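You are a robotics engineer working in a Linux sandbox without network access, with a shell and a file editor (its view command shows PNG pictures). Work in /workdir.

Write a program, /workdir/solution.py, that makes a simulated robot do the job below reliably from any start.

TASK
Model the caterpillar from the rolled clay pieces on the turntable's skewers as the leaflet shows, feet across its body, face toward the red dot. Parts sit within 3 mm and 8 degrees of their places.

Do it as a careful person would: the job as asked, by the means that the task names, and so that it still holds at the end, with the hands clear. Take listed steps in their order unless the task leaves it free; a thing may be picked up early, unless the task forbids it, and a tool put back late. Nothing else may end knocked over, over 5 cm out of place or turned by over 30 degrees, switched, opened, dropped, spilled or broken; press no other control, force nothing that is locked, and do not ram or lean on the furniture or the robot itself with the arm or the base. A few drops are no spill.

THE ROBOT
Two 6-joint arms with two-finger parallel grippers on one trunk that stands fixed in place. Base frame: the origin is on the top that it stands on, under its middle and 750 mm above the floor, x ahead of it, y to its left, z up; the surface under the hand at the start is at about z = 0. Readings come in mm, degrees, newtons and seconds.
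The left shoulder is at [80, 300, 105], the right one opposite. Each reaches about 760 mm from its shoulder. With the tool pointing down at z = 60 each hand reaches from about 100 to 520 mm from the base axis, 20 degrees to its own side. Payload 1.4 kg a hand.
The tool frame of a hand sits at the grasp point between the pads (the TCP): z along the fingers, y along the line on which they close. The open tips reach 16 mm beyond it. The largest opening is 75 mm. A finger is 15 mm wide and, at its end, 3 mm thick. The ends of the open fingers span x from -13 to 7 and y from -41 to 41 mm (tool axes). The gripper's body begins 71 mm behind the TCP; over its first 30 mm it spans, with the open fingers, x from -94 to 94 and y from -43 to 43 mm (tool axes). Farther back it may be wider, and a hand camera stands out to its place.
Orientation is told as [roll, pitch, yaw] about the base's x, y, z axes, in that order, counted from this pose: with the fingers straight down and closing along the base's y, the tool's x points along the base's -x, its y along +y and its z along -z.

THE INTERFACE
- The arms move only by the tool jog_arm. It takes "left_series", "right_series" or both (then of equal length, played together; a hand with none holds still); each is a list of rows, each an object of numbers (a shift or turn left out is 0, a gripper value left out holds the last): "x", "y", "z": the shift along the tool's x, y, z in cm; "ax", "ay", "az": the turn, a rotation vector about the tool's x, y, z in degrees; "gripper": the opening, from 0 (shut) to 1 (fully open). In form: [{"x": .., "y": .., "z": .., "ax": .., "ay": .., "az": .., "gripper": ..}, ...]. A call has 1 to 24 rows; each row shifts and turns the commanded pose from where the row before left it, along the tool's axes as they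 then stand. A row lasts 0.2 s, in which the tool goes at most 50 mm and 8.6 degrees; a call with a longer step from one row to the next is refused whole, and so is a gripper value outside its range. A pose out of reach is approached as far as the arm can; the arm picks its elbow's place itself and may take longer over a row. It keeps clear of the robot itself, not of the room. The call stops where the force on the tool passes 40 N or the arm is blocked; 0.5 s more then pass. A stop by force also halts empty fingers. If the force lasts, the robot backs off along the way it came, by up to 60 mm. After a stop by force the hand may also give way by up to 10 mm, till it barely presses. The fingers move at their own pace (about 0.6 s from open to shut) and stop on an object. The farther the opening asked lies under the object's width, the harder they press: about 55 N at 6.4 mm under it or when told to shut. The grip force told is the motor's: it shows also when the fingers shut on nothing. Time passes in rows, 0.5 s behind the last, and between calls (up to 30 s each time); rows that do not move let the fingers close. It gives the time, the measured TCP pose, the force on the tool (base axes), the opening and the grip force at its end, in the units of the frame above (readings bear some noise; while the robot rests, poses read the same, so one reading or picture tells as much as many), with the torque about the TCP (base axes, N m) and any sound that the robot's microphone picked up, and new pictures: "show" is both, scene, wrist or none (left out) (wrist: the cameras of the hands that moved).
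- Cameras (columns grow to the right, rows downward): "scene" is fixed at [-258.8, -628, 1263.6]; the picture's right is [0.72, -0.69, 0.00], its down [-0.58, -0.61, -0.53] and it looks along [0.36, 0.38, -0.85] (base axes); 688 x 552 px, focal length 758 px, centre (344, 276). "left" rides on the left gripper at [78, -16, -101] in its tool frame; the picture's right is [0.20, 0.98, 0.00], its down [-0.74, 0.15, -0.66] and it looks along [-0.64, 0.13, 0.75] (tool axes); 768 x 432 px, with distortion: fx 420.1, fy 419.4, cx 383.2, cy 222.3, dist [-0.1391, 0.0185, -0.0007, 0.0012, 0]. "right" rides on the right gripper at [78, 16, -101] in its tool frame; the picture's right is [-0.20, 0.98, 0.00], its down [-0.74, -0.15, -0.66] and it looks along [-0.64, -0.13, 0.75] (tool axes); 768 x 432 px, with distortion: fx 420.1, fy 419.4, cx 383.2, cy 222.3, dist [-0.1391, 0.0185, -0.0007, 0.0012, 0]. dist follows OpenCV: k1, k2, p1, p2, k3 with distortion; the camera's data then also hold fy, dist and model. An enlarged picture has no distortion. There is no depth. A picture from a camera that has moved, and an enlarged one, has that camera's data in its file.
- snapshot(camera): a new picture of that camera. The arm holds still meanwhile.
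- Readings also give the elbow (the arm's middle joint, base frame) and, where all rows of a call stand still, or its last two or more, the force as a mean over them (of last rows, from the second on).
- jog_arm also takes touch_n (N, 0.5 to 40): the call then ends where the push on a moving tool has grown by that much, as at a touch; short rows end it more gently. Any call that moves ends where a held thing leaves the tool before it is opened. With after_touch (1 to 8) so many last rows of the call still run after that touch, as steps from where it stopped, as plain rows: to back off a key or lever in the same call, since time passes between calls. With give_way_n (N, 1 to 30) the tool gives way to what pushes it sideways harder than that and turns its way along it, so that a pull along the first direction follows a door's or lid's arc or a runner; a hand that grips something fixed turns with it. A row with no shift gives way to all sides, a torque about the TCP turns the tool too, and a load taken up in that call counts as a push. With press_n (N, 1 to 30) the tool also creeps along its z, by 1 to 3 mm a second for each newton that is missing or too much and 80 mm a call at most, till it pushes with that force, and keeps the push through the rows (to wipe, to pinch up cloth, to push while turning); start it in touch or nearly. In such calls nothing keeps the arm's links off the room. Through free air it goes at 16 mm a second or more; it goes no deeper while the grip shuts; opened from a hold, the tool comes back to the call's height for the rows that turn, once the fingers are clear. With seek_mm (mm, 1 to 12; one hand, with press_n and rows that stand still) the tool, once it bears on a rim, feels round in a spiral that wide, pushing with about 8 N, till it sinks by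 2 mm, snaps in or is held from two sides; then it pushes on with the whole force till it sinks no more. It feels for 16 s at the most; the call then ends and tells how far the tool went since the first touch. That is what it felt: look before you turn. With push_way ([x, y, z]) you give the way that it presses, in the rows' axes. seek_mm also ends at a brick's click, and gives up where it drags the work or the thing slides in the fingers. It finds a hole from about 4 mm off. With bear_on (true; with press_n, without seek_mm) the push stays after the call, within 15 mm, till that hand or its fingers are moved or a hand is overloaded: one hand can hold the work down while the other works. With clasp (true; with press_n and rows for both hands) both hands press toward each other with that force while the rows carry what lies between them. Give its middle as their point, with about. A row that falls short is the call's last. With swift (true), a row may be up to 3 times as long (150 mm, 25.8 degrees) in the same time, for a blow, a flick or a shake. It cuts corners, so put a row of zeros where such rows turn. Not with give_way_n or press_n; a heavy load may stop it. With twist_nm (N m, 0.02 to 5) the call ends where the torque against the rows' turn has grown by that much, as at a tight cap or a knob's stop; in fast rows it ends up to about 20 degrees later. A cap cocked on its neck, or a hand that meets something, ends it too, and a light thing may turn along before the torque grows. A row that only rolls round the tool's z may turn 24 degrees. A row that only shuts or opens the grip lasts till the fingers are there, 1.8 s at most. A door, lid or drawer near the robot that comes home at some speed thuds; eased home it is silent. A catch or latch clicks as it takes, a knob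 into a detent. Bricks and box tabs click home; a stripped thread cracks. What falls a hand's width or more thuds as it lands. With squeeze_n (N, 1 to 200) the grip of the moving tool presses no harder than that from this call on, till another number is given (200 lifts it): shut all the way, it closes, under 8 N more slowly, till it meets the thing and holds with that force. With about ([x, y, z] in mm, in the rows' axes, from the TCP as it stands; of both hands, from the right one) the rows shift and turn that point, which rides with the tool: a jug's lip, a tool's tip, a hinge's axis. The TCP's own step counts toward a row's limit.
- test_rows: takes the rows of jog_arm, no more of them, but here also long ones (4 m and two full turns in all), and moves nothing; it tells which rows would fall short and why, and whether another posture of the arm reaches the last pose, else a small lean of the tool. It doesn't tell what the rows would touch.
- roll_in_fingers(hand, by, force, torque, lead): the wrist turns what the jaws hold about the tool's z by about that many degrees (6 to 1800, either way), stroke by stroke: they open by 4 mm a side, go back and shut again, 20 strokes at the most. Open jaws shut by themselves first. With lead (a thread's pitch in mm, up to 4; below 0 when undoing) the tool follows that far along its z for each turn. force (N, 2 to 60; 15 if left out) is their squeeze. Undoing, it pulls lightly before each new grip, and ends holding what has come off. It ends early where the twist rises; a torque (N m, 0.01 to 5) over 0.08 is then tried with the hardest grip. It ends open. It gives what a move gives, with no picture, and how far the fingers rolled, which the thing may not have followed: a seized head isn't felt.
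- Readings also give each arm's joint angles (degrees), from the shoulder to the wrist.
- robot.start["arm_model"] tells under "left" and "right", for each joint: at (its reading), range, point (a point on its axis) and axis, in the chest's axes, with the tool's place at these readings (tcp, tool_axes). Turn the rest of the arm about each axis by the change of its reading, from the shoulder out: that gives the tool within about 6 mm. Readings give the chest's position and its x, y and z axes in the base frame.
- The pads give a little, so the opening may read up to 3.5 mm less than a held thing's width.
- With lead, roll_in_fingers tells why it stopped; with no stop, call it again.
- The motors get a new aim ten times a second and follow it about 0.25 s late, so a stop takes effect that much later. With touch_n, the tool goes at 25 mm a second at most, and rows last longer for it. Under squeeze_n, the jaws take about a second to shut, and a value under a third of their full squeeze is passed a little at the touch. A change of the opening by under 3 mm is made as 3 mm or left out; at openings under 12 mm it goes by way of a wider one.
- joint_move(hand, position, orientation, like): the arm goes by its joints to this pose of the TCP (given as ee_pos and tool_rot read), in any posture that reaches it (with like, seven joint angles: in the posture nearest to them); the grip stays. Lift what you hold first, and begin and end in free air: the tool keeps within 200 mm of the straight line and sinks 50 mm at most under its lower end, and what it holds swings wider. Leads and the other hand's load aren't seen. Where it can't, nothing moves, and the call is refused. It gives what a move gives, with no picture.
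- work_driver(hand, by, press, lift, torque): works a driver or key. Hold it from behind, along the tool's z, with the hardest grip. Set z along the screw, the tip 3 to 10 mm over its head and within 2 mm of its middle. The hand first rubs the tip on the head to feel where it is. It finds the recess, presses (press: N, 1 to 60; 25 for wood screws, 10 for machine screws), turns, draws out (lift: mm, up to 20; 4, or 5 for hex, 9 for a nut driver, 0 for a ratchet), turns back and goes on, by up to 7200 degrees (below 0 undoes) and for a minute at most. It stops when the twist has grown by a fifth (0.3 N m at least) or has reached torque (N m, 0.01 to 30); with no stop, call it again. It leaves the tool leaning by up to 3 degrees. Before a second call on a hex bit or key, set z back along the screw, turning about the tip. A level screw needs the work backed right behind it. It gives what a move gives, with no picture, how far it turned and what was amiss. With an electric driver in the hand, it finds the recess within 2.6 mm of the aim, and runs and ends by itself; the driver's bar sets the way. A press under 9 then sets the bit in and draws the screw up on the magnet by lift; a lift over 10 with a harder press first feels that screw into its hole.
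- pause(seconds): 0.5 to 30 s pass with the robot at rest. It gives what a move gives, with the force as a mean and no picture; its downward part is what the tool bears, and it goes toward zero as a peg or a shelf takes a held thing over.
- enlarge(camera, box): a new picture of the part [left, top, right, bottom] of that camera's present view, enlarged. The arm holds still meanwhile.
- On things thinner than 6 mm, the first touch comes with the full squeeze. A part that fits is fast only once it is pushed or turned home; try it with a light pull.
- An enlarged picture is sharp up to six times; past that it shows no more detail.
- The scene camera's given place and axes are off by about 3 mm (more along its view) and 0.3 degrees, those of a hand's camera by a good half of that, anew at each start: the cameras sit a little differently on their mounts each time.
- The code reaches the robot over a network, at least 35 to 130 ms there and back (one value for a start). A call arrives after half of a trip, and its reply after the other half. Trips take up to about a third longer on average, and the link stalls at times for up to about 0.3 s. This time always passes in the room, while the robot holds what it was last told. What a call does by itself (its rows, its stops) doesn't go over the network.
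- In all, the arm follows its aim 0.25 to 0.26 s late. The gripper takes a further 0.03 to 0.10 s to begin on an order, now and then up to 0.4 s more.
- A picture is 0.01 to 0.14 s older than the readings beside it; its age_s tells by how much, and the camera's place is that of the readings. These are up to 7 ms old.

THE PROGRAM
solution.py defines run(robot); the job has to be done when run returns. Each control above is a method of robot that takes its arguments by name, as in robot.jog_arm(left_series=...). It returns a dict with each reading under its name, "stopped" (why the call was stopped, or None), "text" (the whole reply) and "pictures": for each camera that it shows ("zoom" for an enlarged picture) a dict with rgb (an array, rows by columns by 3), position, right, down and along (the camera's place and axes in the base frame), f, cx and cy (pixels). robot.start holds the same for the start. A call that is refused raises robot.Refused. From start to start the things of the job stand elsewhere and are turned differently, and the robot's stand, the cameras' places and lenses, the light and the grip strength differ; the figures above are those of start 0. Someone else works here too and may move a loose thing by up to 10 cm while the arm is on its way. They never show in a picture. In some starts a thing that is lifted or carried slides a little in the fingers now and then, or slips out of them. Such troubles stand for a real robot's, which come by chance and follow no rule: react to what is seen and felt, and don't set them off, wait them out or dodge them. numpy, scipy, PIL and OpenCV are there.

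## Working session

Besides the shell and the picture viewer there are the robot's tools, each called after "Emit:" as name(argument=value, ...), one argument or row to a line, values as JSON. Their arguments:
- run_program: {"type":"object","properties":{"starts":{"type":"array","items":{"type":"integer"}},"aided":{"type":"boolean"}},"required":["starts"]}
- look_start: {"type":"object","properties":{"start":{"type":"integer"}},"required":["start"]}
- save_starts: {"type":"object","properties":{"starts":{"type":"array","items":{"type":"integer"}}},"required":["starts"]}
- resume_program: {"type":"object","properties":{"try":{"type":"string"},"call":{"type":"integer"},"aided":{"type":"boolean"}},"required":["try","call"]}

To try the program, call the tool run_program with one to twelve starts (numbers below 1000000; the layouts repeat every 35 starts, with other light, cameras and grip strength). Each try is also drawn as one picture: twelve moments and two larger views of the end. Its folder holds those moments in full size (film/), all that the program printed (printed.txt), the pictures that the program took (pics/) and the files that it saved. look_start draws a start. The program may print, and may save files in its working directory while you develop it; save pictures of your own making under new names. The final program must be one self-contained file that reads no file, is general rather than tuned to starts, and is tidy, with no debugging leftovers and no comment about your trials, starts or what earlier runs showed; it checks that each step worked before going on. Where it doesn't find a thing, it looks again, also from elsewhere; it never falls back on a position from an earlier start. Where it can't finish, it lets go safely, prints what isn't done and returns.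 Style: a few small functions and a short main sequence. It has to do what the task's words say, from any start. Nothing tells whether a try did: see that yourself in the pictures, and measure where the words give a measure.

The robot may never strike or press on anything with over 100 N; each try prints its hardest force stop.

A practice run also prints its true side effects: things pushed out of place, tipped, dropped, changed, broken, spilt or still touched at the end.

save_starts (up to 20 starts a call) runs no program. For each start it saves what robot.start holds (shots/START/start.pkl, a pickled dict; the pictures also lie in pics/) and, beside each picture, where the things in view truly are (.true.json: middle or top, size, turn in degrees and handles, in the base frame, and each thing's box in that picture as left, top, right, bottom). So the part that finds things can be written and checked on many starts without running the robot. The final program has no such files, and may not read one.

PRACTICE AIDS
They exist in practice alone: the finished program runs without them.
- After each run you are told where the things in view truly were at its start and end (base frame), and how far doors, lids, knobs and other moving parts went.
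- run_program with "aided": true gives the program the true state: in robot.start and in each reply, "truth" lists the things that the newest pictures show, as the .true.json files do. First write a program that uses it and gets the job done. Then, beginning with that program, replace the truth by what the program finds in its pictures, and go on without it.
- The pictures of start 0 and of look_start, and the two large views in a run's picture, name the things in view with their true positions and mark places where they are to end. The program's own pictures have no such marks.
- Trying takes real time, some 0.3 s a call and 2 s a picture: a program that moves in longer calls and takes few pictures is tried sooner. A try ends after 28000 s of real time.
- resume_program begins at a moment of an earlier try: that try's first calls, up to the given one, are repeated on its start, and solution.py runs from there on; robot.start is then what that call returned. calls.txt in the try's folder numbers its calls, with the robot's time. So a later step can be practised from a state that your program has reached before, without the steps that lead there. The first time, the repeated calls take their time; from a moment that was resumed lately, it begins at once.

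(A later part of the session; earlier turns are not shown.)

```bash
cd /workdir && cat src/e_room.py src/f_find.py
```

```text
# ---------------------------------------------------------------- what stands where, and moving among it

TURNS = np.arange(0, 360, 15)
SLANTS = np.array([-45, -30, -16, -8, 0, 8, 16, 30, 45])
PITCHES = np.arange(-180, 180, 10)
ATTITUDES = turn(Z, TURNS)[:, None, None] @ turn(X, SLANTS)[:, None] @ turn(Y, PITCHES) @ DOWN


def arm_beads(links):
    return np.concatenate([carry(links[2], chain((40, 0, 50), (245, 0, 60), 42, 5)),
                           carry(links[3], chain((0, 0, -74), (85, 0, -74), 36, 3))], -2)


def shoulder_beads(links):
    return np.concatenate([carry(links[0], chain((0, 0, -80), (10, 0, 0), 56, 3)),
                           carry(links[1], chain((0, 0, 60), (0, 0, 240), 40, 5))], -2)


def bead_gaps(a, b):
    return np.min([(norm(bead[:, None, :3] - b[..., :3]) - b[..., 3]).min(1) - bead[:, 3] for bead in a.swapaxes(0, 1)], 0)


def overlook(arm, yaw=70):
    """A high posture that looks down on the table; at this yaw it is out of the other arm's way."""
    side = 1 if arm.side == 'left' else -1
    return np.clip([yaw * side, 0, 65, 84, -30 * side, 110 * side], *arm.limits(4))


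class Room:
    def __init__(self, robot):
        self.arms = [Arm(robot, side) for side in BASES]
        self.turntable = self.board = self.leaflet = self.busy = None
        self.loose, self.unseen = [], []  # parts that lie about, and places that no picture has shown well
        self.built = {}  # the seats that are filled, and how their parts stand on the turntable
        self.doubted, self.fixes = [], []  # the seats to be inspected, and those whose parts were found askew
        self.true = {}  # whether a seat's part sat true when it was last seen

    def solids(self):
        mast = pose(np.mean([arm.base()[:3, 3] for arm in self.arms], 0) - [60, 0, 105])
        standing = [(TURNTABLE_SOLID, self.turntable), (BOARD_SOLID, self.board), (LEAFLET_SOLID, self.leaflet),
                    (WALL_SOLID, self.leaflet), *[(solid, mast) for solid in MAST_SOLIDS]]
        return [(solid, T) for solid, T in standing if T is not None]

    def floor(self, points):
        on_board = (abs(apply(inv(self.board), points)[..., :2]) < [160, 400]).all(-1)
        return np.where(norm(points[..., :2] - self.turntable[:2, 3]) < 112, TURNTABLE_TOP, BOARD_TOP * on_board)

    def model(self):
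        """The shapes of the turntable with what is built on it."""
        return TURNTABLE + [Shape(apply(part.pose, shape.points), 2.5) for part in self.built for shape in part.kind.solids]

    def built_parts(self, but=()):
        parts = [Part(seat.kind, self.turntable @ T) for seat, T in self.built.items()]
        return [part for part in parts if all(gap(part.pose, other.pose)[0] > 8 for other in but)]

    def beads(self, arm, but=()):
        other = self.arms[arm is self.arms[0]]
        links = link_poses(other.base(), overlook(other))
        beads = [arm_beads(links), shoulder_beads(links), carry(links[-1] @ TOOL, HAND_BEADS)]
        beads += [carry(T, b) for T, b in [(self.board, HOLDER_BEADS), (self.turntable, SKEWER_BEADS)] if T is not None]
        return np.vstack(beads + [part.beads() for part in self.loose + self.built_parts(but) if part not in but])

    def in_sight(self, eye, points):
        """Which points neither the furniture, the model nor the robot hides."""
        beads = np.vstack([shoulder_beads(link_poses(arm.base(), arm.joints())) for arm in self.arms]
                          + [part.beads() for part in self.built_parts()])
        rays = unit(points - eye)[:, None]
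        along = (rays * (beads[:, :3] - eye)).sum(-1).clip(0, norm(points - eye)[:, None])
        hidden = [solid.hides(apply(inv(T), eye), apply(inv(T), points), -1) for solid, T in self.solids()]
        return ~np.any(hidden, 0) & (norm(eye + rays * along[..., None] - beads[:, :3]) > beads[:, 3]).all(1)

    def sees(self, picture, points):
        return picture.shows(points) & self.in_sight(picture.pose[:3, 3], points)

    def clearances(self, arm, q, width, but=(), load=None):
        """For each posture, the room left toward the large solids and toward the small things."""
        links = link_poses(arm.base(), q)
        tools, beads = links[-1] @ TOOL, self.beads(arm, but)
        hand = carry(tools, HAND_BEADS if load is None else np.vstack([HAND_BEADS, load.beads()]))
        limbs = np.concatenate([hand, arm_beads(links)], 1) + [0, 0, 0, 6]
        points = np.concatenate([limbs, carry(tools, hand_corners(width))], 1)
        solids = self.solids() + [(PLATE_GUARD, other.base()) for other in self.arms]
        large = np.min([points[..., 2]] + [solid.distance(apply(inv(T), points[..., :3])) for solid, T in solids], 0)
        ahead = (inv(links[0]) @ links[4])[:, 0, 3] - 35  # the wrist must not pass over the arm's own base
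        large = np.min([(large - points[..., 3]).min(1), bead_gaps(hand, shoulder_beads(links)) - 10, ahead], 0)
        seen = apply(inv(tools), beads[:, :3])
        small = (np.min([shape.distance(seen) for shape in hand_shapes(width)], 0) - beads[:, 3]).min(1)
        return large, np.minimum(small, bead_gaps(limbs, beads))

    def costs(self, arm, tools, width, wanted, but=(), load=None):
        """How awkward the tool poses are: infinite out of reach or where anything is touched."""
        q = backward(arm.base(), tools)
        room = arm.room(q)
        costs, fine = np.full(room.shape, np.inf), (room > 2) & (tools[..., 2, 2] < 0.1)
        if fine.any():
            batches = np.array_split(q[fine], fine.sum() // 1000 + 1)
            left = np.hstack([self.clearances(arm, batch, width, but, load) for batch in batches]) / np.reshape(wanted, (-1, 1))
            tight = np.where(left > 0.1, 10 * (1 - left.clip(max=1)) ** 2, np.inf).sum(0)
            costs[fine] = tight + (1 - room[fine].clip(max=12) / 12) ** 2 * 3 + (1 - q[fine, 2].clip(max=50) / 50) * 6
        return costs

    def take_turn(self, arm):
        if self.busy not in (arm, None):
            self.travel(self.busy, overlook(self.busy))
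        self.busy = arm

    def way(self, arm, goal):
        """A short way to joint angles that keeps well clear, also of the joints' ends."""
        start, count = arm.joints(), 120
        shares = DICE.uniform([0.1, 0.6], [0.4, 0.9], (count, 2))[..., None]
        lifts = DICE.uniform([-8, -45, -30, -15, 0, 0], [8, 0, 20, 15, 0, 0], (count, 2, 6))
        vias = start + (goal - start) * shares + lifts * np.linspace(0, 1.2, count)[:, None, None]
        vias = vias.clip(*arm.limits(min(2 + abs(goal - start).max() / 12, 8)))
        paths = np.concatenate([np.linspace(start, vias[:, 0], 10, False), np.linspace(vias[:, 0], vias[:, 1], 24, False),
                                np.linspace(vias[:, 1], goal, 10)]).swapaxes(0, 1)
        for paths in (paths[:1], paths):
            left = np.min(self.clearances(arm, paths.reshape(-1, 6), arm.width(), load=arm.load), 0).reshape(len(paths), -1)
            if left.min() > 45:
                break
        tools = forward(arm.base(), paths)
        lengths = np.add(*gap(tools[:, :-1], tools[:, 1:]))
        best = np.argmin((lengths * (1 + 60 * (1 - left[:, 1:].clip(max=45) / 45) ** 3)).sum(1) + 3000 * (left[:, 1:].min(1) < 3))
        if left[best].min() < min(0, left[best, 0] - 1):
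            raise OutOfReach(f'no free way for the {arm.side} arm')
        return paths[best]

    def travel(self, arm, goal):
        self.take_turn(arm)
        with suppress(OutOfReach):
            return arm.follow(self.way(arm, goal), 25 if arm.load else 35)
        arm.follow(self.way(arm, goal), 20)

    def low_way(self, arm, goal):
        """A way to joint angles that keeps the load near the table, so that it does not fall far if it slips."""
        chord = (forward(arm.base(), goal) - arm.tool())[:3, 3]
        direct = forward(arm.base(), np.linspace(arm.joints(), goal, 12 + int(norm(chord) / 25)))
        asides, heights = grid(np.arange(-100, 101, 25), np.arange(30, 260, 12)).T
        offsets = np.outer(asides, unit(np.cross(Z, chord))) + np.outer(heights, Z)
        tools = pose(direct[1:-1, None, :3, 3] * [1, 1, 0] + offsets, direct[1:-1, None, :3, :3])
        rates = heights / 25 + 2 * self.costs(arm, tools, arm.width(), 28, load=arm.load)
        ways, totals = direct[None, :1], np.zeros(1)
        for stations, rate in zip([*tools, direct[-1:]], [*rates, [1]]):
            steps = norm(stations[:, None, :3, 3] - ways[:, -1, :3, 3]) + 2
            totals = totals + np.where(steps < 45, steps * np.c_[rate], np.inf)
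            ways, totals = np.concatenate([ways[totals.argmin(1)], stations[:, None]], 1), totals.min(1)
        if np.isinf(totals[0]):
            raise OutOfReach(f'no low way for the {arm.side} arm')
        path = backward(arm.base(), ways[0])
        path[1:-1] = (path[:-2] + path[1:-1] + path[2:]) / 3
        return path

    def bring(self, arm, tool):
        goal = backward(arm.base(), tool)
        with suppress(OutOfReach):
            return arm.follow(self.low_way(arm, goal), 25)
        self.travel(arm, goal)

    def viewpoints(self, arm, point, distance, direction=Z):
        """Joint angles that show a point from that far, with their costs; best seen from the direction."""
        tools = ATTITUDES[:, :, abs(PITCHES) <= 60].reshape(-1, 4, 4)
        eyes = tools @ arm.mount()
        rays = eyes[:, :3, :3] @ CLEAR_RAY
        tools = pose(point - distance * rays - eyes[:, :3, 3]) @ tools
        q = backward(arm.base(), tools)
        costs = self.costs(arm, tools, arm.width(), 45, load=arm.load) + 30 * ~self.in_sight(point, point - distance * rays)
        return q, costs + (angle(-rays, direction) / 13) ** 2 + abs(q - arm.joints()).max(1) / 60

    def view(self, point, distances, direction=Z):
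        """Bring the camera that is best placed for it to one of the distances from a point; gives its arm."""
        options = [(costs.min() + rank + 3 * (arm is not self.busy), arm, q[costs.argmin()])
                   for arm in self.arms for rank, distance in enumerate(distances)
                   for q, costs in [self.viewpoints(arm, point, distance, direction)]]
        cost, arm, q = min(options, key=lambda option: option[0])
        if np.isinf(cost):
            raise OutOfReach(f'no view of {point.round()}')
        self.travel(arm, q)
        return arm


# ---------------------------------------------------------------- recognising parts

SPOKES = np.float32(lathe([(1, 0)], count=12)[:, :2])


def rims(picture, centres, facings):
    """The pixels of some circles' middles, and their twelve spokes in pixels per mm."""
    u, middles = unit(np.cross(facings, [1e-3, 2e-3, 1])), picture.pixels(centres)
    axes = np.stack([picture.pixels(centres + way) - middles for way in (u, np.cross(facings, u))], -2)
    return np.float32(middles[..., None, :]), SPOKES @ np.float32(axes)


def rim_contrast(colours, middles, spokes, radii, band):
    change = norm(sample(colours, middles + spokes * (radii - band)) - sample(colours, middles + spokes * (radii + band)))
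    return change / (change + 8)


def circle_scores(picture, colours, kind, poses):
    circles, count = kind.circles, len(kind.beads)
    centres, radii = apply(poses, circles[:, :3]), circles[:, 3]
    sights = unit(picture.pose[:3, 3] - centres)
    facings = np.concatenate([sights[:, :count], circles[count:, 4:] @ poses[:, :3, :3].swapaxes(1, 2)], 1)
    found = rim_contrast(colours, *rims(picture, centres, facings), np.float32(radii[:, None, None]), 1.2)
    found[:, count:] = np.minimum(found, np.roll(found, 6, -1))[:, count:]
    shown = (((facings * sights).sum(-1) - 0.25) * 3).clip(0, 1)
    shown[:, 1:count] = norm(np.cross(np.diff(centres[:, :count], axis=1), sights[:, 1:count])) / norm(np.diff(circles[:count, :3], axis=0))
    return (found.mean(-1) - 0.4 + 0.15 * shown) * shown @ np.sqrt(radii)


def mark_swaps(kind, count):
    """Random turns that bring one of the part's marks to the place of another, or spin it on the spot."""
    ways = unit(np.vstack([Z, kind.circles[len(kind.beads):, :3]]))
    frames = turn(Z, np.degrees(np.arctan2(ways[:, 1], ways[:, 0]))) @ turn(Y, angle(ways, Z))
    return DICE.choice(frames, count) @ turn(Z, DICE.uniform(0, 360, count)) @ inv(DICE.choice(frames, count))


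def likely_poses(picture, kind, guess, spread):
    """A few distinct poses at which the part's circles meet edges, found by breeding random ones."""
    colours = cv2.GaussianBlur(picture.lab, (0, 0), 0.4 * picture.scale(guess[:3, 3]))
    poses = guess @ twist(DICE.normal(0, spread, (2000, 6)))
    for generation in range(8):
        scores = circle_scores(picture, colours, kind, poses) - 0.02 * norm(untwist(inv(guess) @ poses) / spread) ** 2
        parents = []
        while len(parents) < 20 and len(poses):
            parents.append(poses[scores.argmax()])
            other = kind.difference(poses, parents[-1]) > 20
            poses, scores = poses[other], scores[other]
        sizes = np.exp(DICE.uniform(np.log([0.15, 1.5]), np.log([3, 25]), (len(parents), 60, 2)))
        steps = DICE.normal(0, np.repeat(sizes, 3, -1))
        steps[:, 0] = 0
        poses = (np.array(parents)[:, None] @ twist(steps)).reshape(-1, 4, 4)
        if generation == 1:
            fresh = guess @ twist(DICE.normal(0, spread, (int(40 * spread[3]), 6)))
            poses = np.vstack([poses, pose(parents[0][:3, 3], fresh[:, :3, :3])])
        if generation in (3, 4):
            poses = np.vstack([poses, parents[0] @ mark_swaps(kind, int(20 * spread[3]))])
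    return parents


def recognise(picture, kind, guess, spread):
    """The best fit of a part that lies within the spread (across and along its axis, tilt, spin) of the guess."""
    reaches = np.rint(picture.scale(guess[:3, 3]) * np.array([2.5, 1.6, 1, 0.8, 0.8])).clip(min=4)
    spread = np.repeat(spread, [2, 1, 2, 1])
    known = spread[3] < 40

    def refined(starts):
        return [Fit([picture], kind.shapes, guess if known else T, spread.clip(max=25), reaches, T) for T in starts]

    def merit(fit):
        turned = kind.difference(fit.pose, guess)
        return fit.score - 2 * (turned / spread[5]) ** 2 - 3 * (kind is BOBBLE and turned > 15)

    best = max(refined(likely_poses(picture, kind, guess, spread)[:3 if known else 8]), key=merit)
    rivals = [pose(best.pose[:3, 3], guess[:3, :3]), guess, best.pose]
    rivals += [slide(picture, kind.shapes, guess, times * reaches[0]) for times in ((2, 3.6) if known else (2,))]
    if kind is FEELER:
        sideways = unit(np.cross(Z, apply(inv(best.pose), picture.pose[:3, 3])))
        rivals += [best.pose @ turn(sideways, by) for by in (-14, -6, 6, 14)]
    if kind is BOBBLE and not known:  # a flat that is seen edge on shows only in the outline
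        rivals += list(pose(best.pose[:3, 3], picture.pose[:3, :3]) @ turn(Z, TURNS) @ turn(Y, 80))
    if kind is FEET and not known:  # on their side they show no circles
        lying = pose(guess[:3, 3] + 4 * Z) @ turn(Z, np.arange(0, 360, 5)) @ turn(Y, 90)
        rivals += [slide(picture, kind.shapes, some, 5 * reaches[0]) for some in np.split(lying, 4)]
    if not known:
        rivals += [best.pose @ turn(Y, by) for by in (90, 180, 270)] + [best.pose @ turn(Z, 180)]
    return max([best] + refined(rivals), key=merit)
```

```bash
cd /workdir && cat src/g_survey.py src/h_plan.py
```

```text
# ---------------------------------------------------------------- surveying the table

def whiteness(picture):
    return cv2.GaussianBlur(np.float32(picture.rgb.min(-1)) / 255, (0, 0), 2)


def woodiness(picture):
    return np.float32(np.exp(-(norm(picture.tints - WOOD) / 0.25) ** 2))


def locate(pictures, face, shade, middle, spread):
    """The level pose (x, y, z, yaw), within a spread round a middle, where a flat face most stands out by its shade."""
    corners = face.points[cv2.convexHull(np.float32(face.points[:, :2]), returnPoints=False)[:, 0]]
    rim = np.linspace(corners, np.roll(corners, 1, 0), 8, False).swapaxes(0, 1).reshape(-1, 3)
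    rim, centre = rim[::len(rim) // 32], corners.mean(0)
    pairs = np.vstack([centre + (rim - centre) * (1 + side * band) for side in (-1, 1) for band in (0.03, 0.1, 0.25)])
    shades = []
    for picture in pictures:
        height, width = picture.rgb.shape[:2]
        rays = picture.rays(grid(np.arange(0, height, 4), np.arange(0, width, 4))[:, ::-1])
        shown = np.uint8(picture.shows(picture.pose[:3, 3] + 250 * rays)).reshape(-1, (width + 3) // 4)
        shades.append(np.where(cv2.resize(cv2.erode(shown, None), (width, height)), shade(picture), np.nan))
    bounds = np.subtract(middle, spread), np.add(middle, spread)
    tried = DICE.uniform(*bounds, (2500, 4))
    for step in (30, 15, 8, 4, 2, 0):
        poses = pose(tried[:, :3]) @ turn(Z, tried[:, 3])
        seen = [sample(image, picture.pixels(apply(poses, pairs))) for picture, image in zip(pictures, shades)]
        order = np.argsort(-np.nansum(np.subtract(*np.split(np.array(seen), 2, -1)), (0, 2)))
        tried = DICE.normal(np.repeat(tried[order[:10]], 30, 0), step * np.array([1, 1, 0, 0.25])).clip(*bounds)
    return poses[order[0]]


def spot_turntable(room, picture):
    disc = locate([picture], TURNTABLE[0], whiteness, [375, -50, TURNTABLE_TOP, 0], [225, 450, 0, 0])
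    disc = Fit([picture], TURNTABLE[:1], disc, [20, 4], (20, 12, 8, 5)).pose
    turned, dot = disc @ turn(Z, np.arange(0, 360, 3)), (TURNTABLE[1].points[::8] + 2 * DOT) / 3
    redness = sample(picture.lab, picture.pixels(apply(turned, dot)))[..., 1].mean(1)
    return Fit([picture], room.model(), turned[redness.argmax()], [20, 6])


def find_turntable(room, arm):
    for yaw in (-35, -15, -55, 5, -75, 25):
        room.travel(arm, overlook(arm, yaw))
        fit = spot_turntable(room, arm.look())
        if fit.quality > 0.65 and fit.hits.sum() > 150 and fit.hits[fit.numbers == 1].sum() > 7:
            return fit
    raise Trouble(f'the {arm.side} camera finds no turntable')


def level(T):
    return pose([T[0, 3], T[1, 3], TURNTABLE_TOP]) @ turn(Z, np.degrees(np.arctan2(T[1, 0], T[0, 0])))


def varied_views(room, arm, count):
    """Postures that differ widely and show the turntable, in an order that keeps the way short."""
    options = [room.viewpoints(arm, apply(room.turntable, 20 * Z), distance) for distance in (270, 340, 410)]
    postures, costs = map(np.concatenate, zip(*options))
    postures, costs = postures[costs < costs.min() + 7], costs[costs < costs.min() + 7]
    chosen = [arm.joints()]
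    for _ in range(count):
        novelty = np.min([norm((postures - q) * [1, 1, 1, 1.5, 1.2, 0.6]) for q in chosen], 0)
        chosen.append(postures[np.argmax(novelty - 4 * costs)])
    del chosen[0]
    while chosen:
        yield chosen.pop(np.argmin([abs(q - arm.joints()).max() for q in chosen]))


def calibrate(room, arm):
    """Learn from views of the turntable how the arm's readings and its camera's colours are off."""
    arm.forget()
    fit = find_turntable(room, arm)
    if room.turntable is None:
        room.turntable = level(fit.pose)
        room.leaflet = pose(room.turntable[:3, 3] * [1, 1, 0] + 140 * X)  # to be kept clear of till it is found
    arm.learn(fit, room.turntable)
    wood, tints = apply(room.turntable, lathe([(140, BOARD_TOP - TURNTABLE_TOP)])), []
    for q in varied_views(room, arm, 8):
        room.travel(arm, q)
        picture = arm.look()
        fit = max((Fit([picture], room.model(), slide(picture, TURNTABLE, room.turntable, reach), [20, 6])
                   for reach in (15, 45)), key=lambda fit: fit.score)
        if fit.quality > 0.65 and arm.learn(fit, room.turntable):
            tints.append(sample(picture.tints, picture.pixels(wood[room.sees(picture, wood)])))
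    if len(tints) < 6:
        raise Trouble(f'too few good views of the turntable for the {arm.side} arm')
    arm.cast = np.median(np.vstack(tints), 0) - WOOD


def disc_scores(picture, kind, centres):
    """How much a round thing of the kind's size and tint shows at each of the centres."""
    scores, radius = np.zeros(len(centres)), 19 if kind is COLLAR else kind.beads[0, 3]
    slack = 0.08 + norm(kind.tint[:2]) / 6
    likely = norm(sample(picture.tints, picture.pixels(centres)) - kind.tint) < 0.2 + slack
    sights = unit(picture.pose[:3, 3] - centres[likely])
    middles, spokes = rims(picture, centres[likely], unit(sights + 5 * Z) if kind is COLLAR else sights)
    edge = np.sort(rim_contrast(picture.lab, middles, spokes, radius, 1.9), 1)[:, :8].mean(1)
    off_tint = np.sort(norm(sample(picture.tints, middles + spokes * 0.65 * radius) - kind.tint), 1)[:, 8]
    scores[likely] = edge - 2 * (off_tint - slack).clip(min=0) - 0.2 * off_tint
    return scores


def spot_parts(room, picture):
    eye, xs, ys = picture.pose[:3, 3], np.arange(0, 760, 2.0), np.arange(-800, 700, 2.0)
    floor, parts = grid(xs, ys, [0.0]), []
    pixels = picture.pixels(floor)
    in_view = (norm(floor - eye) < 700) & ((pixels > 0) & (pixels < picture.rgb.shape[1::-1])).all(1)
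    floor[in_view, 2] = room.floor(floor[in_view])
    model = np.vstack([carry(room.turntable, SKEWER_BEADS)] + [part.beads() for part in room.built_parts()])
    for kind in KINDS:
        centres, scores = floor + min(kind.foot, kind.beads[0, 3]) * Z, np.zeros(len(floor), np.float32)
        scores[in_view] = disc_scores(picture, kind, centres[in_view]).clip(min=0)
        scores = scores.reshape(len(xs), -1)
        if kind is FEET:
            discs, toes = cv2.dilate(scores, None), np.rint(lathe([(8.75, 0)], count=36)[:18, :2]).astype(int)
            pairs = np.max([np.minimum(np.roll(discs, toe, (0, 1)), np.roll(discs, -toe, (0, 1))) for toe in toes], 0)
            scores = 0.7 * pairs + 0.5 * np.minimum(scores, 2 * pairs)
        peaks = np.flatnonzero((scores > 0.3) & (scores == cv2.dilate(scores, np.ones((9, 9)))))
        peaks = peaks[room.sees(picture, centres[peaks] + 3 * Z)
                      & (norm(centres[peaks, None] - model[:, :3]) > model[:, 3] + 0.6 * kind.beads[0, 3]).all(1)
                      & (LEAFLET_SOLID.distance(apply(inv(room.leaflet), centres[peaks])) > 0.7 * kind.girth)
                      & (norm(np.cross(unit(centres[peaks] - eye), apply(room.turntable, DOT) - eye)) > 8)]
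        parts += [Part(kind, pose(centres[i]), scores.flat[i] - norm(centres[i] - eye) / 5000) for i in peaks]
    return parts


def best_parts(room, parts):
    """The likeliest of some sightings: no two on one spot, and no doubtful ones beyond the number yet to be used."""
    held, kept = [arm.load for arm in room.arms if arm.load], []
    for part in sorted(parts, key=lambda part: -part.score):
        needed = sum(seat.kind is part.kind for seat in SEATS) > sum(p.kind is part.kind for p in [*kept, *held, *room.built])
        if (needed or part.score > 0.52) and all(
                norm(part.pose[:2, 3] - other.pose[:2, 3]) > 0.6 * (part.kind.girth + other.kind.girth) for other in kept):
            kept.append(part)
    return kept


def notice(room, picture):
    """Bring the list of loose parts, and of places not yet seen, up to date with a picture."""
    eye, spotted = picture.pose[:3, 3], spot_parts(room, picture)

    def outdated(part):
        place = part.pose[:3, 3]
        if part.examined() and any(p.kind is part.kind and norm(p.pose[:2, 3] - place[:2]) < 8 for p in spotted):
            return False
        return (norm(eye - place) < 350 and angle(eye - place, Z) < 40
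                and room.sees(picture, lathe([(part.kind.girth, 3)], place, 8)).all())

    room.loose = best_parts(room, [part for part in room.loose if not outdated(part)] + spotted)
    seen = np.all([room.sees(picture, room.unseen + way) for way in lathe([(25, 0)], count=4)], 0)
    room.unseen = room.unseen[~seen | (norm(room.unseen - eye) > 550)]


def place_furniture(room, pictures):
    """Find the board under the turntable and the leaflet behind it."""
    flat, (x, y) = [9, 9, 0.01, 0.01, 0.01, 2], room.turntable[:2, 3]
    board = locate(pictures, BOARD[0], woodiness, [x, y, 0, 0], [110, 150, 0, 45])
    room.board = Fit(pictures, BOARD, board, flat, (12, 8, 6, 4)).pose
    pictures = [picture.behind([TURNTABLE_SOLID], room.turntable) for picture in pictures]
    leaflet = locate(pictures, LEAFLET[0], whiteness, [room.board[0, 3] + 220, y, 0, 0], [80, 150, 0, 15])
    room.leaflet = Fit(pictures, LEAFLET, leaflet, flat, (16, 12, 8, 6)).pose


def survey(room):
    """Find the turntable again, sweep both cameras over the table and note afresh what lies where."""
    seen, pictures = level(find_turntable(room, room.busy).pose), []
    if np.greater(gap(seen, room.turntable), (5, 2)).any():
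        room.turntable = seen
    for arm in sorted(room.arms, key=lambda arm: arm is not room.busy):
        for yaw in (-70, -35, 0, 35, 70):
            room.travel(arm, overlook(arm, yaw))
            pictures.append(arm.look())
    place_furniture(room, pictures)
    room.loose, room.unseen = [], grid(np.arange(40, 700, 30), np.arange(-730, 560, 30), [20])
    room.unseen[:, 2] += room.floor(room.unseen).astype(int)
    for picture in pictures:
        notice(room, picture)


def search(room):
    """Look closely at the next of the places that have not been seen well."""
    nearby = norm(room.unseen[:, None] - room.unseen) < 100
    point = room.unseen[np.argmax(nearby.sum(1) - norm(room.unseen - room.turntable[:3, 3]) / 15)]
    room.unseen = room.unseen[norm(room.unseen - point) > 50]
    with suppress(OutOfReach):
        notice(room, room.view(point, (300, 400)).look())


# ---------------------------------------------------------------- choosing grips and ways

OPEN, APPROACH, LIFT, HOVER, DETOUR = 10, 45, 28, 35, 25
WIDE, PAST, SWAY = 64, 1.4, [2.5, 1.5, 6, 6]  # for standing a feeler up
# Where there is no room for a square pinch: shallow ones, and skewed ones in which the part rights itself.
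SQUARE, MAKESHIFT = np.zeros((1, 6)), np.vstack([grid([0], [0], [-3.5, -6.5], [0], [0], [0]),
                                                 grid([0], [0], [-2.5], [-10, 0, 10], [0], [-12, 0, 12])])


def raised(T, by):
    return pose(by * Z) @ T


def withdrawn(tools, by=APPROACH):
    return tools @ pose(-by * Z)


def pinching(kind, tools):
    """The tool poses that bring their origins between the fingertips, toward the edge that is lower."""
    x = 1 - 3 * np.clip(2 * tools[..., 2, 0], -1, 1)
    return tools @ pose(-np.multiply.outer(x, X) - (16 - kind.tip_room) * Z)


def grip_widths(kind):
    """The width pinched at each of the grid's attitudes in a part's frame; infinite where the pads would not hold."""
    across = ATTITUDES[:, :, :1, :3, 1]
    if kind is FEELER:
        return np.broadcast_to(np.where(abs(across[..., 2]) < 0.6, 17, np.inf), ATTITUDES.shape[:3])
    widths = np.ceil(2 * abs(across @ kind.skin.T).max(-1))
    firm = abs(across[..., 2]) * widths / 2 < max(min(kind.foot, kind.beads[0, 3]) - 6, 0.1)
    if kind is FEET:
        firm &= abs(across).max(-1) > 0.999
    if kind is HEAD:
        firm &= (abs(across @ unit(kind.circles[1:, :3]).T) < 0.9).all(-1)
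    return np.broadcast_to(np.where(firm, widths, np.inf), ATTITUDES.shape[:3])


def way_costs(room, arm, stations, widths, but=()):
    """How awkward it is to pass through some tool poses with the fingers opened round these widths."""
    widths = np.broadcast_to(widths, stations[0].shape[:-2])
    costs = np.where(np.isfinite(widths), 0, np.inf)
    for tools in stations:
        for width in np.unique(widths[np.isfinite(costs)]):
            chosen = np.isfinite(costs) & (widths == width)
            costs[chosen] = np.maximum(costs[chosen], room.costs(arm, tools[chosen], width + OPEN, (3, 8), but))
    return costs


def sight_costs(arm, kind, grips):
    """How badly the camera sees a part at these poses in the tool; of a feeler, the tip has to show."""
    eye = arm.mount()[:3, 3]
    off = angle(apply(inv(grips), eye), Z) - 38
    if kind is not FEELER:
        return (off / 14) ** 2
    tips = apply(grips, -kind.foot * Z).reshape(-1, 3)
    hidden = np.any([shape.hides(eye, tips, 2.6) for shape in hand_shapes(15.5)], 0)
    return (off / 9) ** 2 + 10 * hidden.reshape(off.shape)


def seating_costs(room, arm, seat, tools, widths):
    """For the tool poses at a seat: their costs, and how far short of it the part is best let go."""
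    sight = sight_costs(arm, seat.kind, inv(tools) @ room.turntable @ seat.pose)
    widths = np.where(sight < 10, widths, np.inf)
    above = way_costs(room, arm, [raised(tools, seat.depth + HOVER), raised(tools, seat.depth)], widths)
    widths, heights = np.where(np.isfinite(above), widths, np.inf), np.minimum([2, 9, 18], seat.depth / 2)
    costs = np.array([way_costs(room, arm, [raised(tools, h), withdrawn(raised(tools, h))], widths) + h / 2 for h in heights])
    return np.maximum(above, costs.min(0)) + sight, heights[costs.argmin(0)]


def onward_costs(room, seat):
    """For each arm and each grip of the grid, the cost of bringing the part to its seat in that grip."""
    kind, onward = seat.kind, {}
    for arm in room.arms:
        tools = room.turntable @ seat.pose @ pinching(kind, ATTITUDES)
        costs = seating_costs(room, arm, seat, tools, grip_widths(kind))[0]
        spins = 360 // kind.period
        costs = np.tile(costs.reshape(spins, -1, *costs.shape[1:]).min(0), (spins, 1, 1))
        onward[arm] = np.mean([np.minimum(np.roll(costs, slip, -1), costs + 12) for slip in (-1, 0, 1)], 0)
    return onward


def any_grip(arms):
    return dict.fromkeys(arms, np.zeros(ATTITUDES.shape[:3]))


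def with_detour(onward):
    """A grip that cannot seat the part still serves to set it down more upright, or within the other arm's reach."""
    tilts = (angle(ATTITUDES[..., :3, 2], -Z) - 40).clip(min=0)
    return {arm: np.minimum(costs, DETOUR + tilts / 5) for arm, costs in onward.items()}


def grasp_costs(room, part, onward, pinches=SQUARE):
    """The tool poses that take a part, and for each arm their costs."""
    pinches = pinches[:, None, None, None]
    tools = pinching(part.kind, part.pose @ ATTITUDES @ twist(pinches))
    stations, widths = [withdrawn(tools), tools, raised(tools, APPROACH)], grip_widths(part.kind)
    return tools, np.array([costs + way_costs(room, arm, stations, np.where(np.isfinite(costs), widths, np.inf), [part])
                            + abs(pinches) @ [0, 0, 1.5, 0.3, 0, 0.3] + (arm is not room.busy)
                            for arm, costs in onward.items()])


def best_grasp(room, part, onward):
    """The arm, tool pose and pinched width of the best way to take a part; the fingers are opened for it."""
    for pinches in SQUARE, MAKESHIFT:
        tools, costs = grasp_costs(room, part, onward, pinches)
        costs += DICE.uniform(0, 0.5, costs.shape)
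        for _ in range(60):
            best = np.unravel_index(costs.argmin(), costs.shape)
            if np.isinf(costs[best]):
                break
            arm, tool, width = list(onward)[best[0]], tools[best[1:]], grip_widths(part.kind)[best[2:]]
            room.take_turn(arm)
            if abs(arm.width() - width - OPEN) > 2:
                arm.grip(width + OPEN)
            if arm.reaches([withdrawn(tool), tool, raised(tool, APPROACH)]):
                return arm, tool, width
            costs[best[0]] += 100 / (gap(tools, tool)[1] + 0.01)
    raise Crowded(f'no way to take the {part.kind.name}')


def best_seating(room, arm, seat):
    """The tool pose at which the load would sit on its seat and the height to let go at, or None."""
    tools = room.turntable @ seat.pose @ turn(Z, np.arange(0, 360, seat.kind.period)) @ inv(arm.load.pose)
    costs, heights = seating_costs(room, arm, seat, tools, arm.width())
    return (tools[costs.argmin()], heights[costs.argmin()]) if costs.min() < DETOUR + 10 else None


def best_rest(room, arm, onward):
    """The tool pose for setting the load down on a free bit of the board, where it is then best taken again."""
    room.take_turn(arm)
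    kind, beads = arm.load.kind, room.beads(arm)
    spots = apply(room.board, grid(np.arange(-115, 116, 10), np.arange(-350, 351, 10), [BOARD_TOP]))
    free = np.minimum((norm(spots[:, None] - beads[:, :3]) - beads[:, 3]).min(1), norm(spots - room.turntable[:3, 3]) - 118)
    taker = min(onward, key=lambda other: onward[other].min())
    far = np.max([norm(spots - other.base()[:3, 3]) for other in (arm, taker)], 0)
    costs = np.where(free > kind.radius + 12, (90 - free.clip(max=90)) / 10 + (far - 400).clip(min=0) / 25, np.inf)
    chosen = DICE.choice(np.argsort(costs)[:150], 4000)
    attitudes = DICE.choice(ATTITUDES[:, abs(SLANTS) <= 30][:, :, abs(PITCHES) <= 60].reshape(-1, 4, 4), 4000)
    poses = pose(axes=(attitudes @ arm.load.pose)[:, :3, :3])
    tips = carry(poses @ inv(arm.load.pose), hand_corners(arm.width() + OPEN)[:12])
    heights, tilts = np.maximum(kind.height(poses), -tips[..., 2].min(1)), angle(poses[:, :3, 2], Z)
    poses[:, :3, 3] = spots[chosen] + np.outer(heights + 0.7, Z)
    tools = poses @ inv(arm.load.pose)
    rolls = (kind is BOBBLE) & (tilts > 33) & (abs(tilts - 55) > 3) & (abs(tilts - 77) > 3)  # elsewhere it lies still
    costs = (costs[chosen] + 2 * heights - kind.height(poses) + tilts / 5 + 10 * rolls
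             + way_costs(room, arm, [tools, withdrawn(tools), raised(tools, APPROACH)], arm.width()))
    costs = {i: costs[i] + min(grasp_costs(room, Part(kind, settled(room, kind, poses[i])), onward)[1].min(), DETOUR + 10)
             for i in np.argsort(costs)[:20] if np.isfinite(costs[i])}
    for tool in tools[sorted(costs, key=costs.get)]:
        if arm.reaches([raised(tool, APPROACH), tool, withdrawn(tool)]):
            return tool
    raise OutOfReach(f'no free place to set the {kind.name} down')


def best_nudge(room, part, lean):
    """The arm, tool pose and direction for pushing a feeler's knob back with one pad, across the head or along it."""
    ways = np.vstack([room.turntable[:3, :2].T, -room.turntable[:3, :2].T])
    way, knob = ways[(ways @ lean).argmin()], part.pose[:3, 3]
    behind = [p for p in room.built_parts() if p.kind is FEELER and (knob - p.pose[:3, 3]) @ way > 15]
    spare = min([2.5] + [(knob - p.pose[:3, 3]) @ way / 2 - 10.2 for p in behind])  # the finger wedges in between the knobs
    tools = pose(knob - spare * way, room.turntable[:3, :3]) @ ATTITUDES.reshape(-1, 4, 4)
    facing = tools[:, :3, 1] @ way
    tools = (tools @ pose(np.outer(np.sign(facing) * (WIDE / 2 - 8.4), Y) - 10.5 * Z))[abs(facing) > 0.8]
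    stations = [withdrawn(tools), tools, pose(8 * way) @ tools]
    askew = 50 * abs(tools[:, :3, 1] @ np.cross(Z, way)) + 20 * tools[:, 2, 1] ** 2 + (angle(tools[:, :3, 2], -Z) / 60) ** 2
    costs = np.array([way_costs(room, arm, stations, WIDE - OPEN, [part] + behind) + askew + 2 * (arm is not room.busy)
                      for arm in room.arms])
    arm, best = np.unravel_index(costs.argmin(), costs.shape)
    if np.isinf(costs[arm, best]):
        raise Crowded('no way to stand the feeler up')
    return room.arms[arm], tools[best], way


def settled(room, kind, T):
    """A seen pose with what must hold for a part at rest; a spin that makes no odds brings its y axis level."""
    if kind is COLLAR and T[2, 2] < 0:
        T = T @ turn(X, 180)
    spin, tilt = np.degrees(np.arctan2(T[2, 1], T[2, 0])), angle(T[:3, 2], Z)
    T = T @ turn(Z, spin)
    if tilt < 6:
        T = T @ turn(Y, tilt)
    if kind is FEELER and 50 < tilt < 120 and np.ptp(room.floor(carry(T, kind.beads)[:, :3])) == 0:
        T = T @ turn(Y, tilt - 81)
    if kind.period > 15:
        T = T @ turn(Z, -spin)
    floors = np.array([0, BOARD_TOP, TURNTABLE_TOP]) - (T[2, 3] - kind.height(T))
    sink = floors[abs(floors).argmin()]
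    return raised(T, sink * (abs(sink) < 3.5))
```

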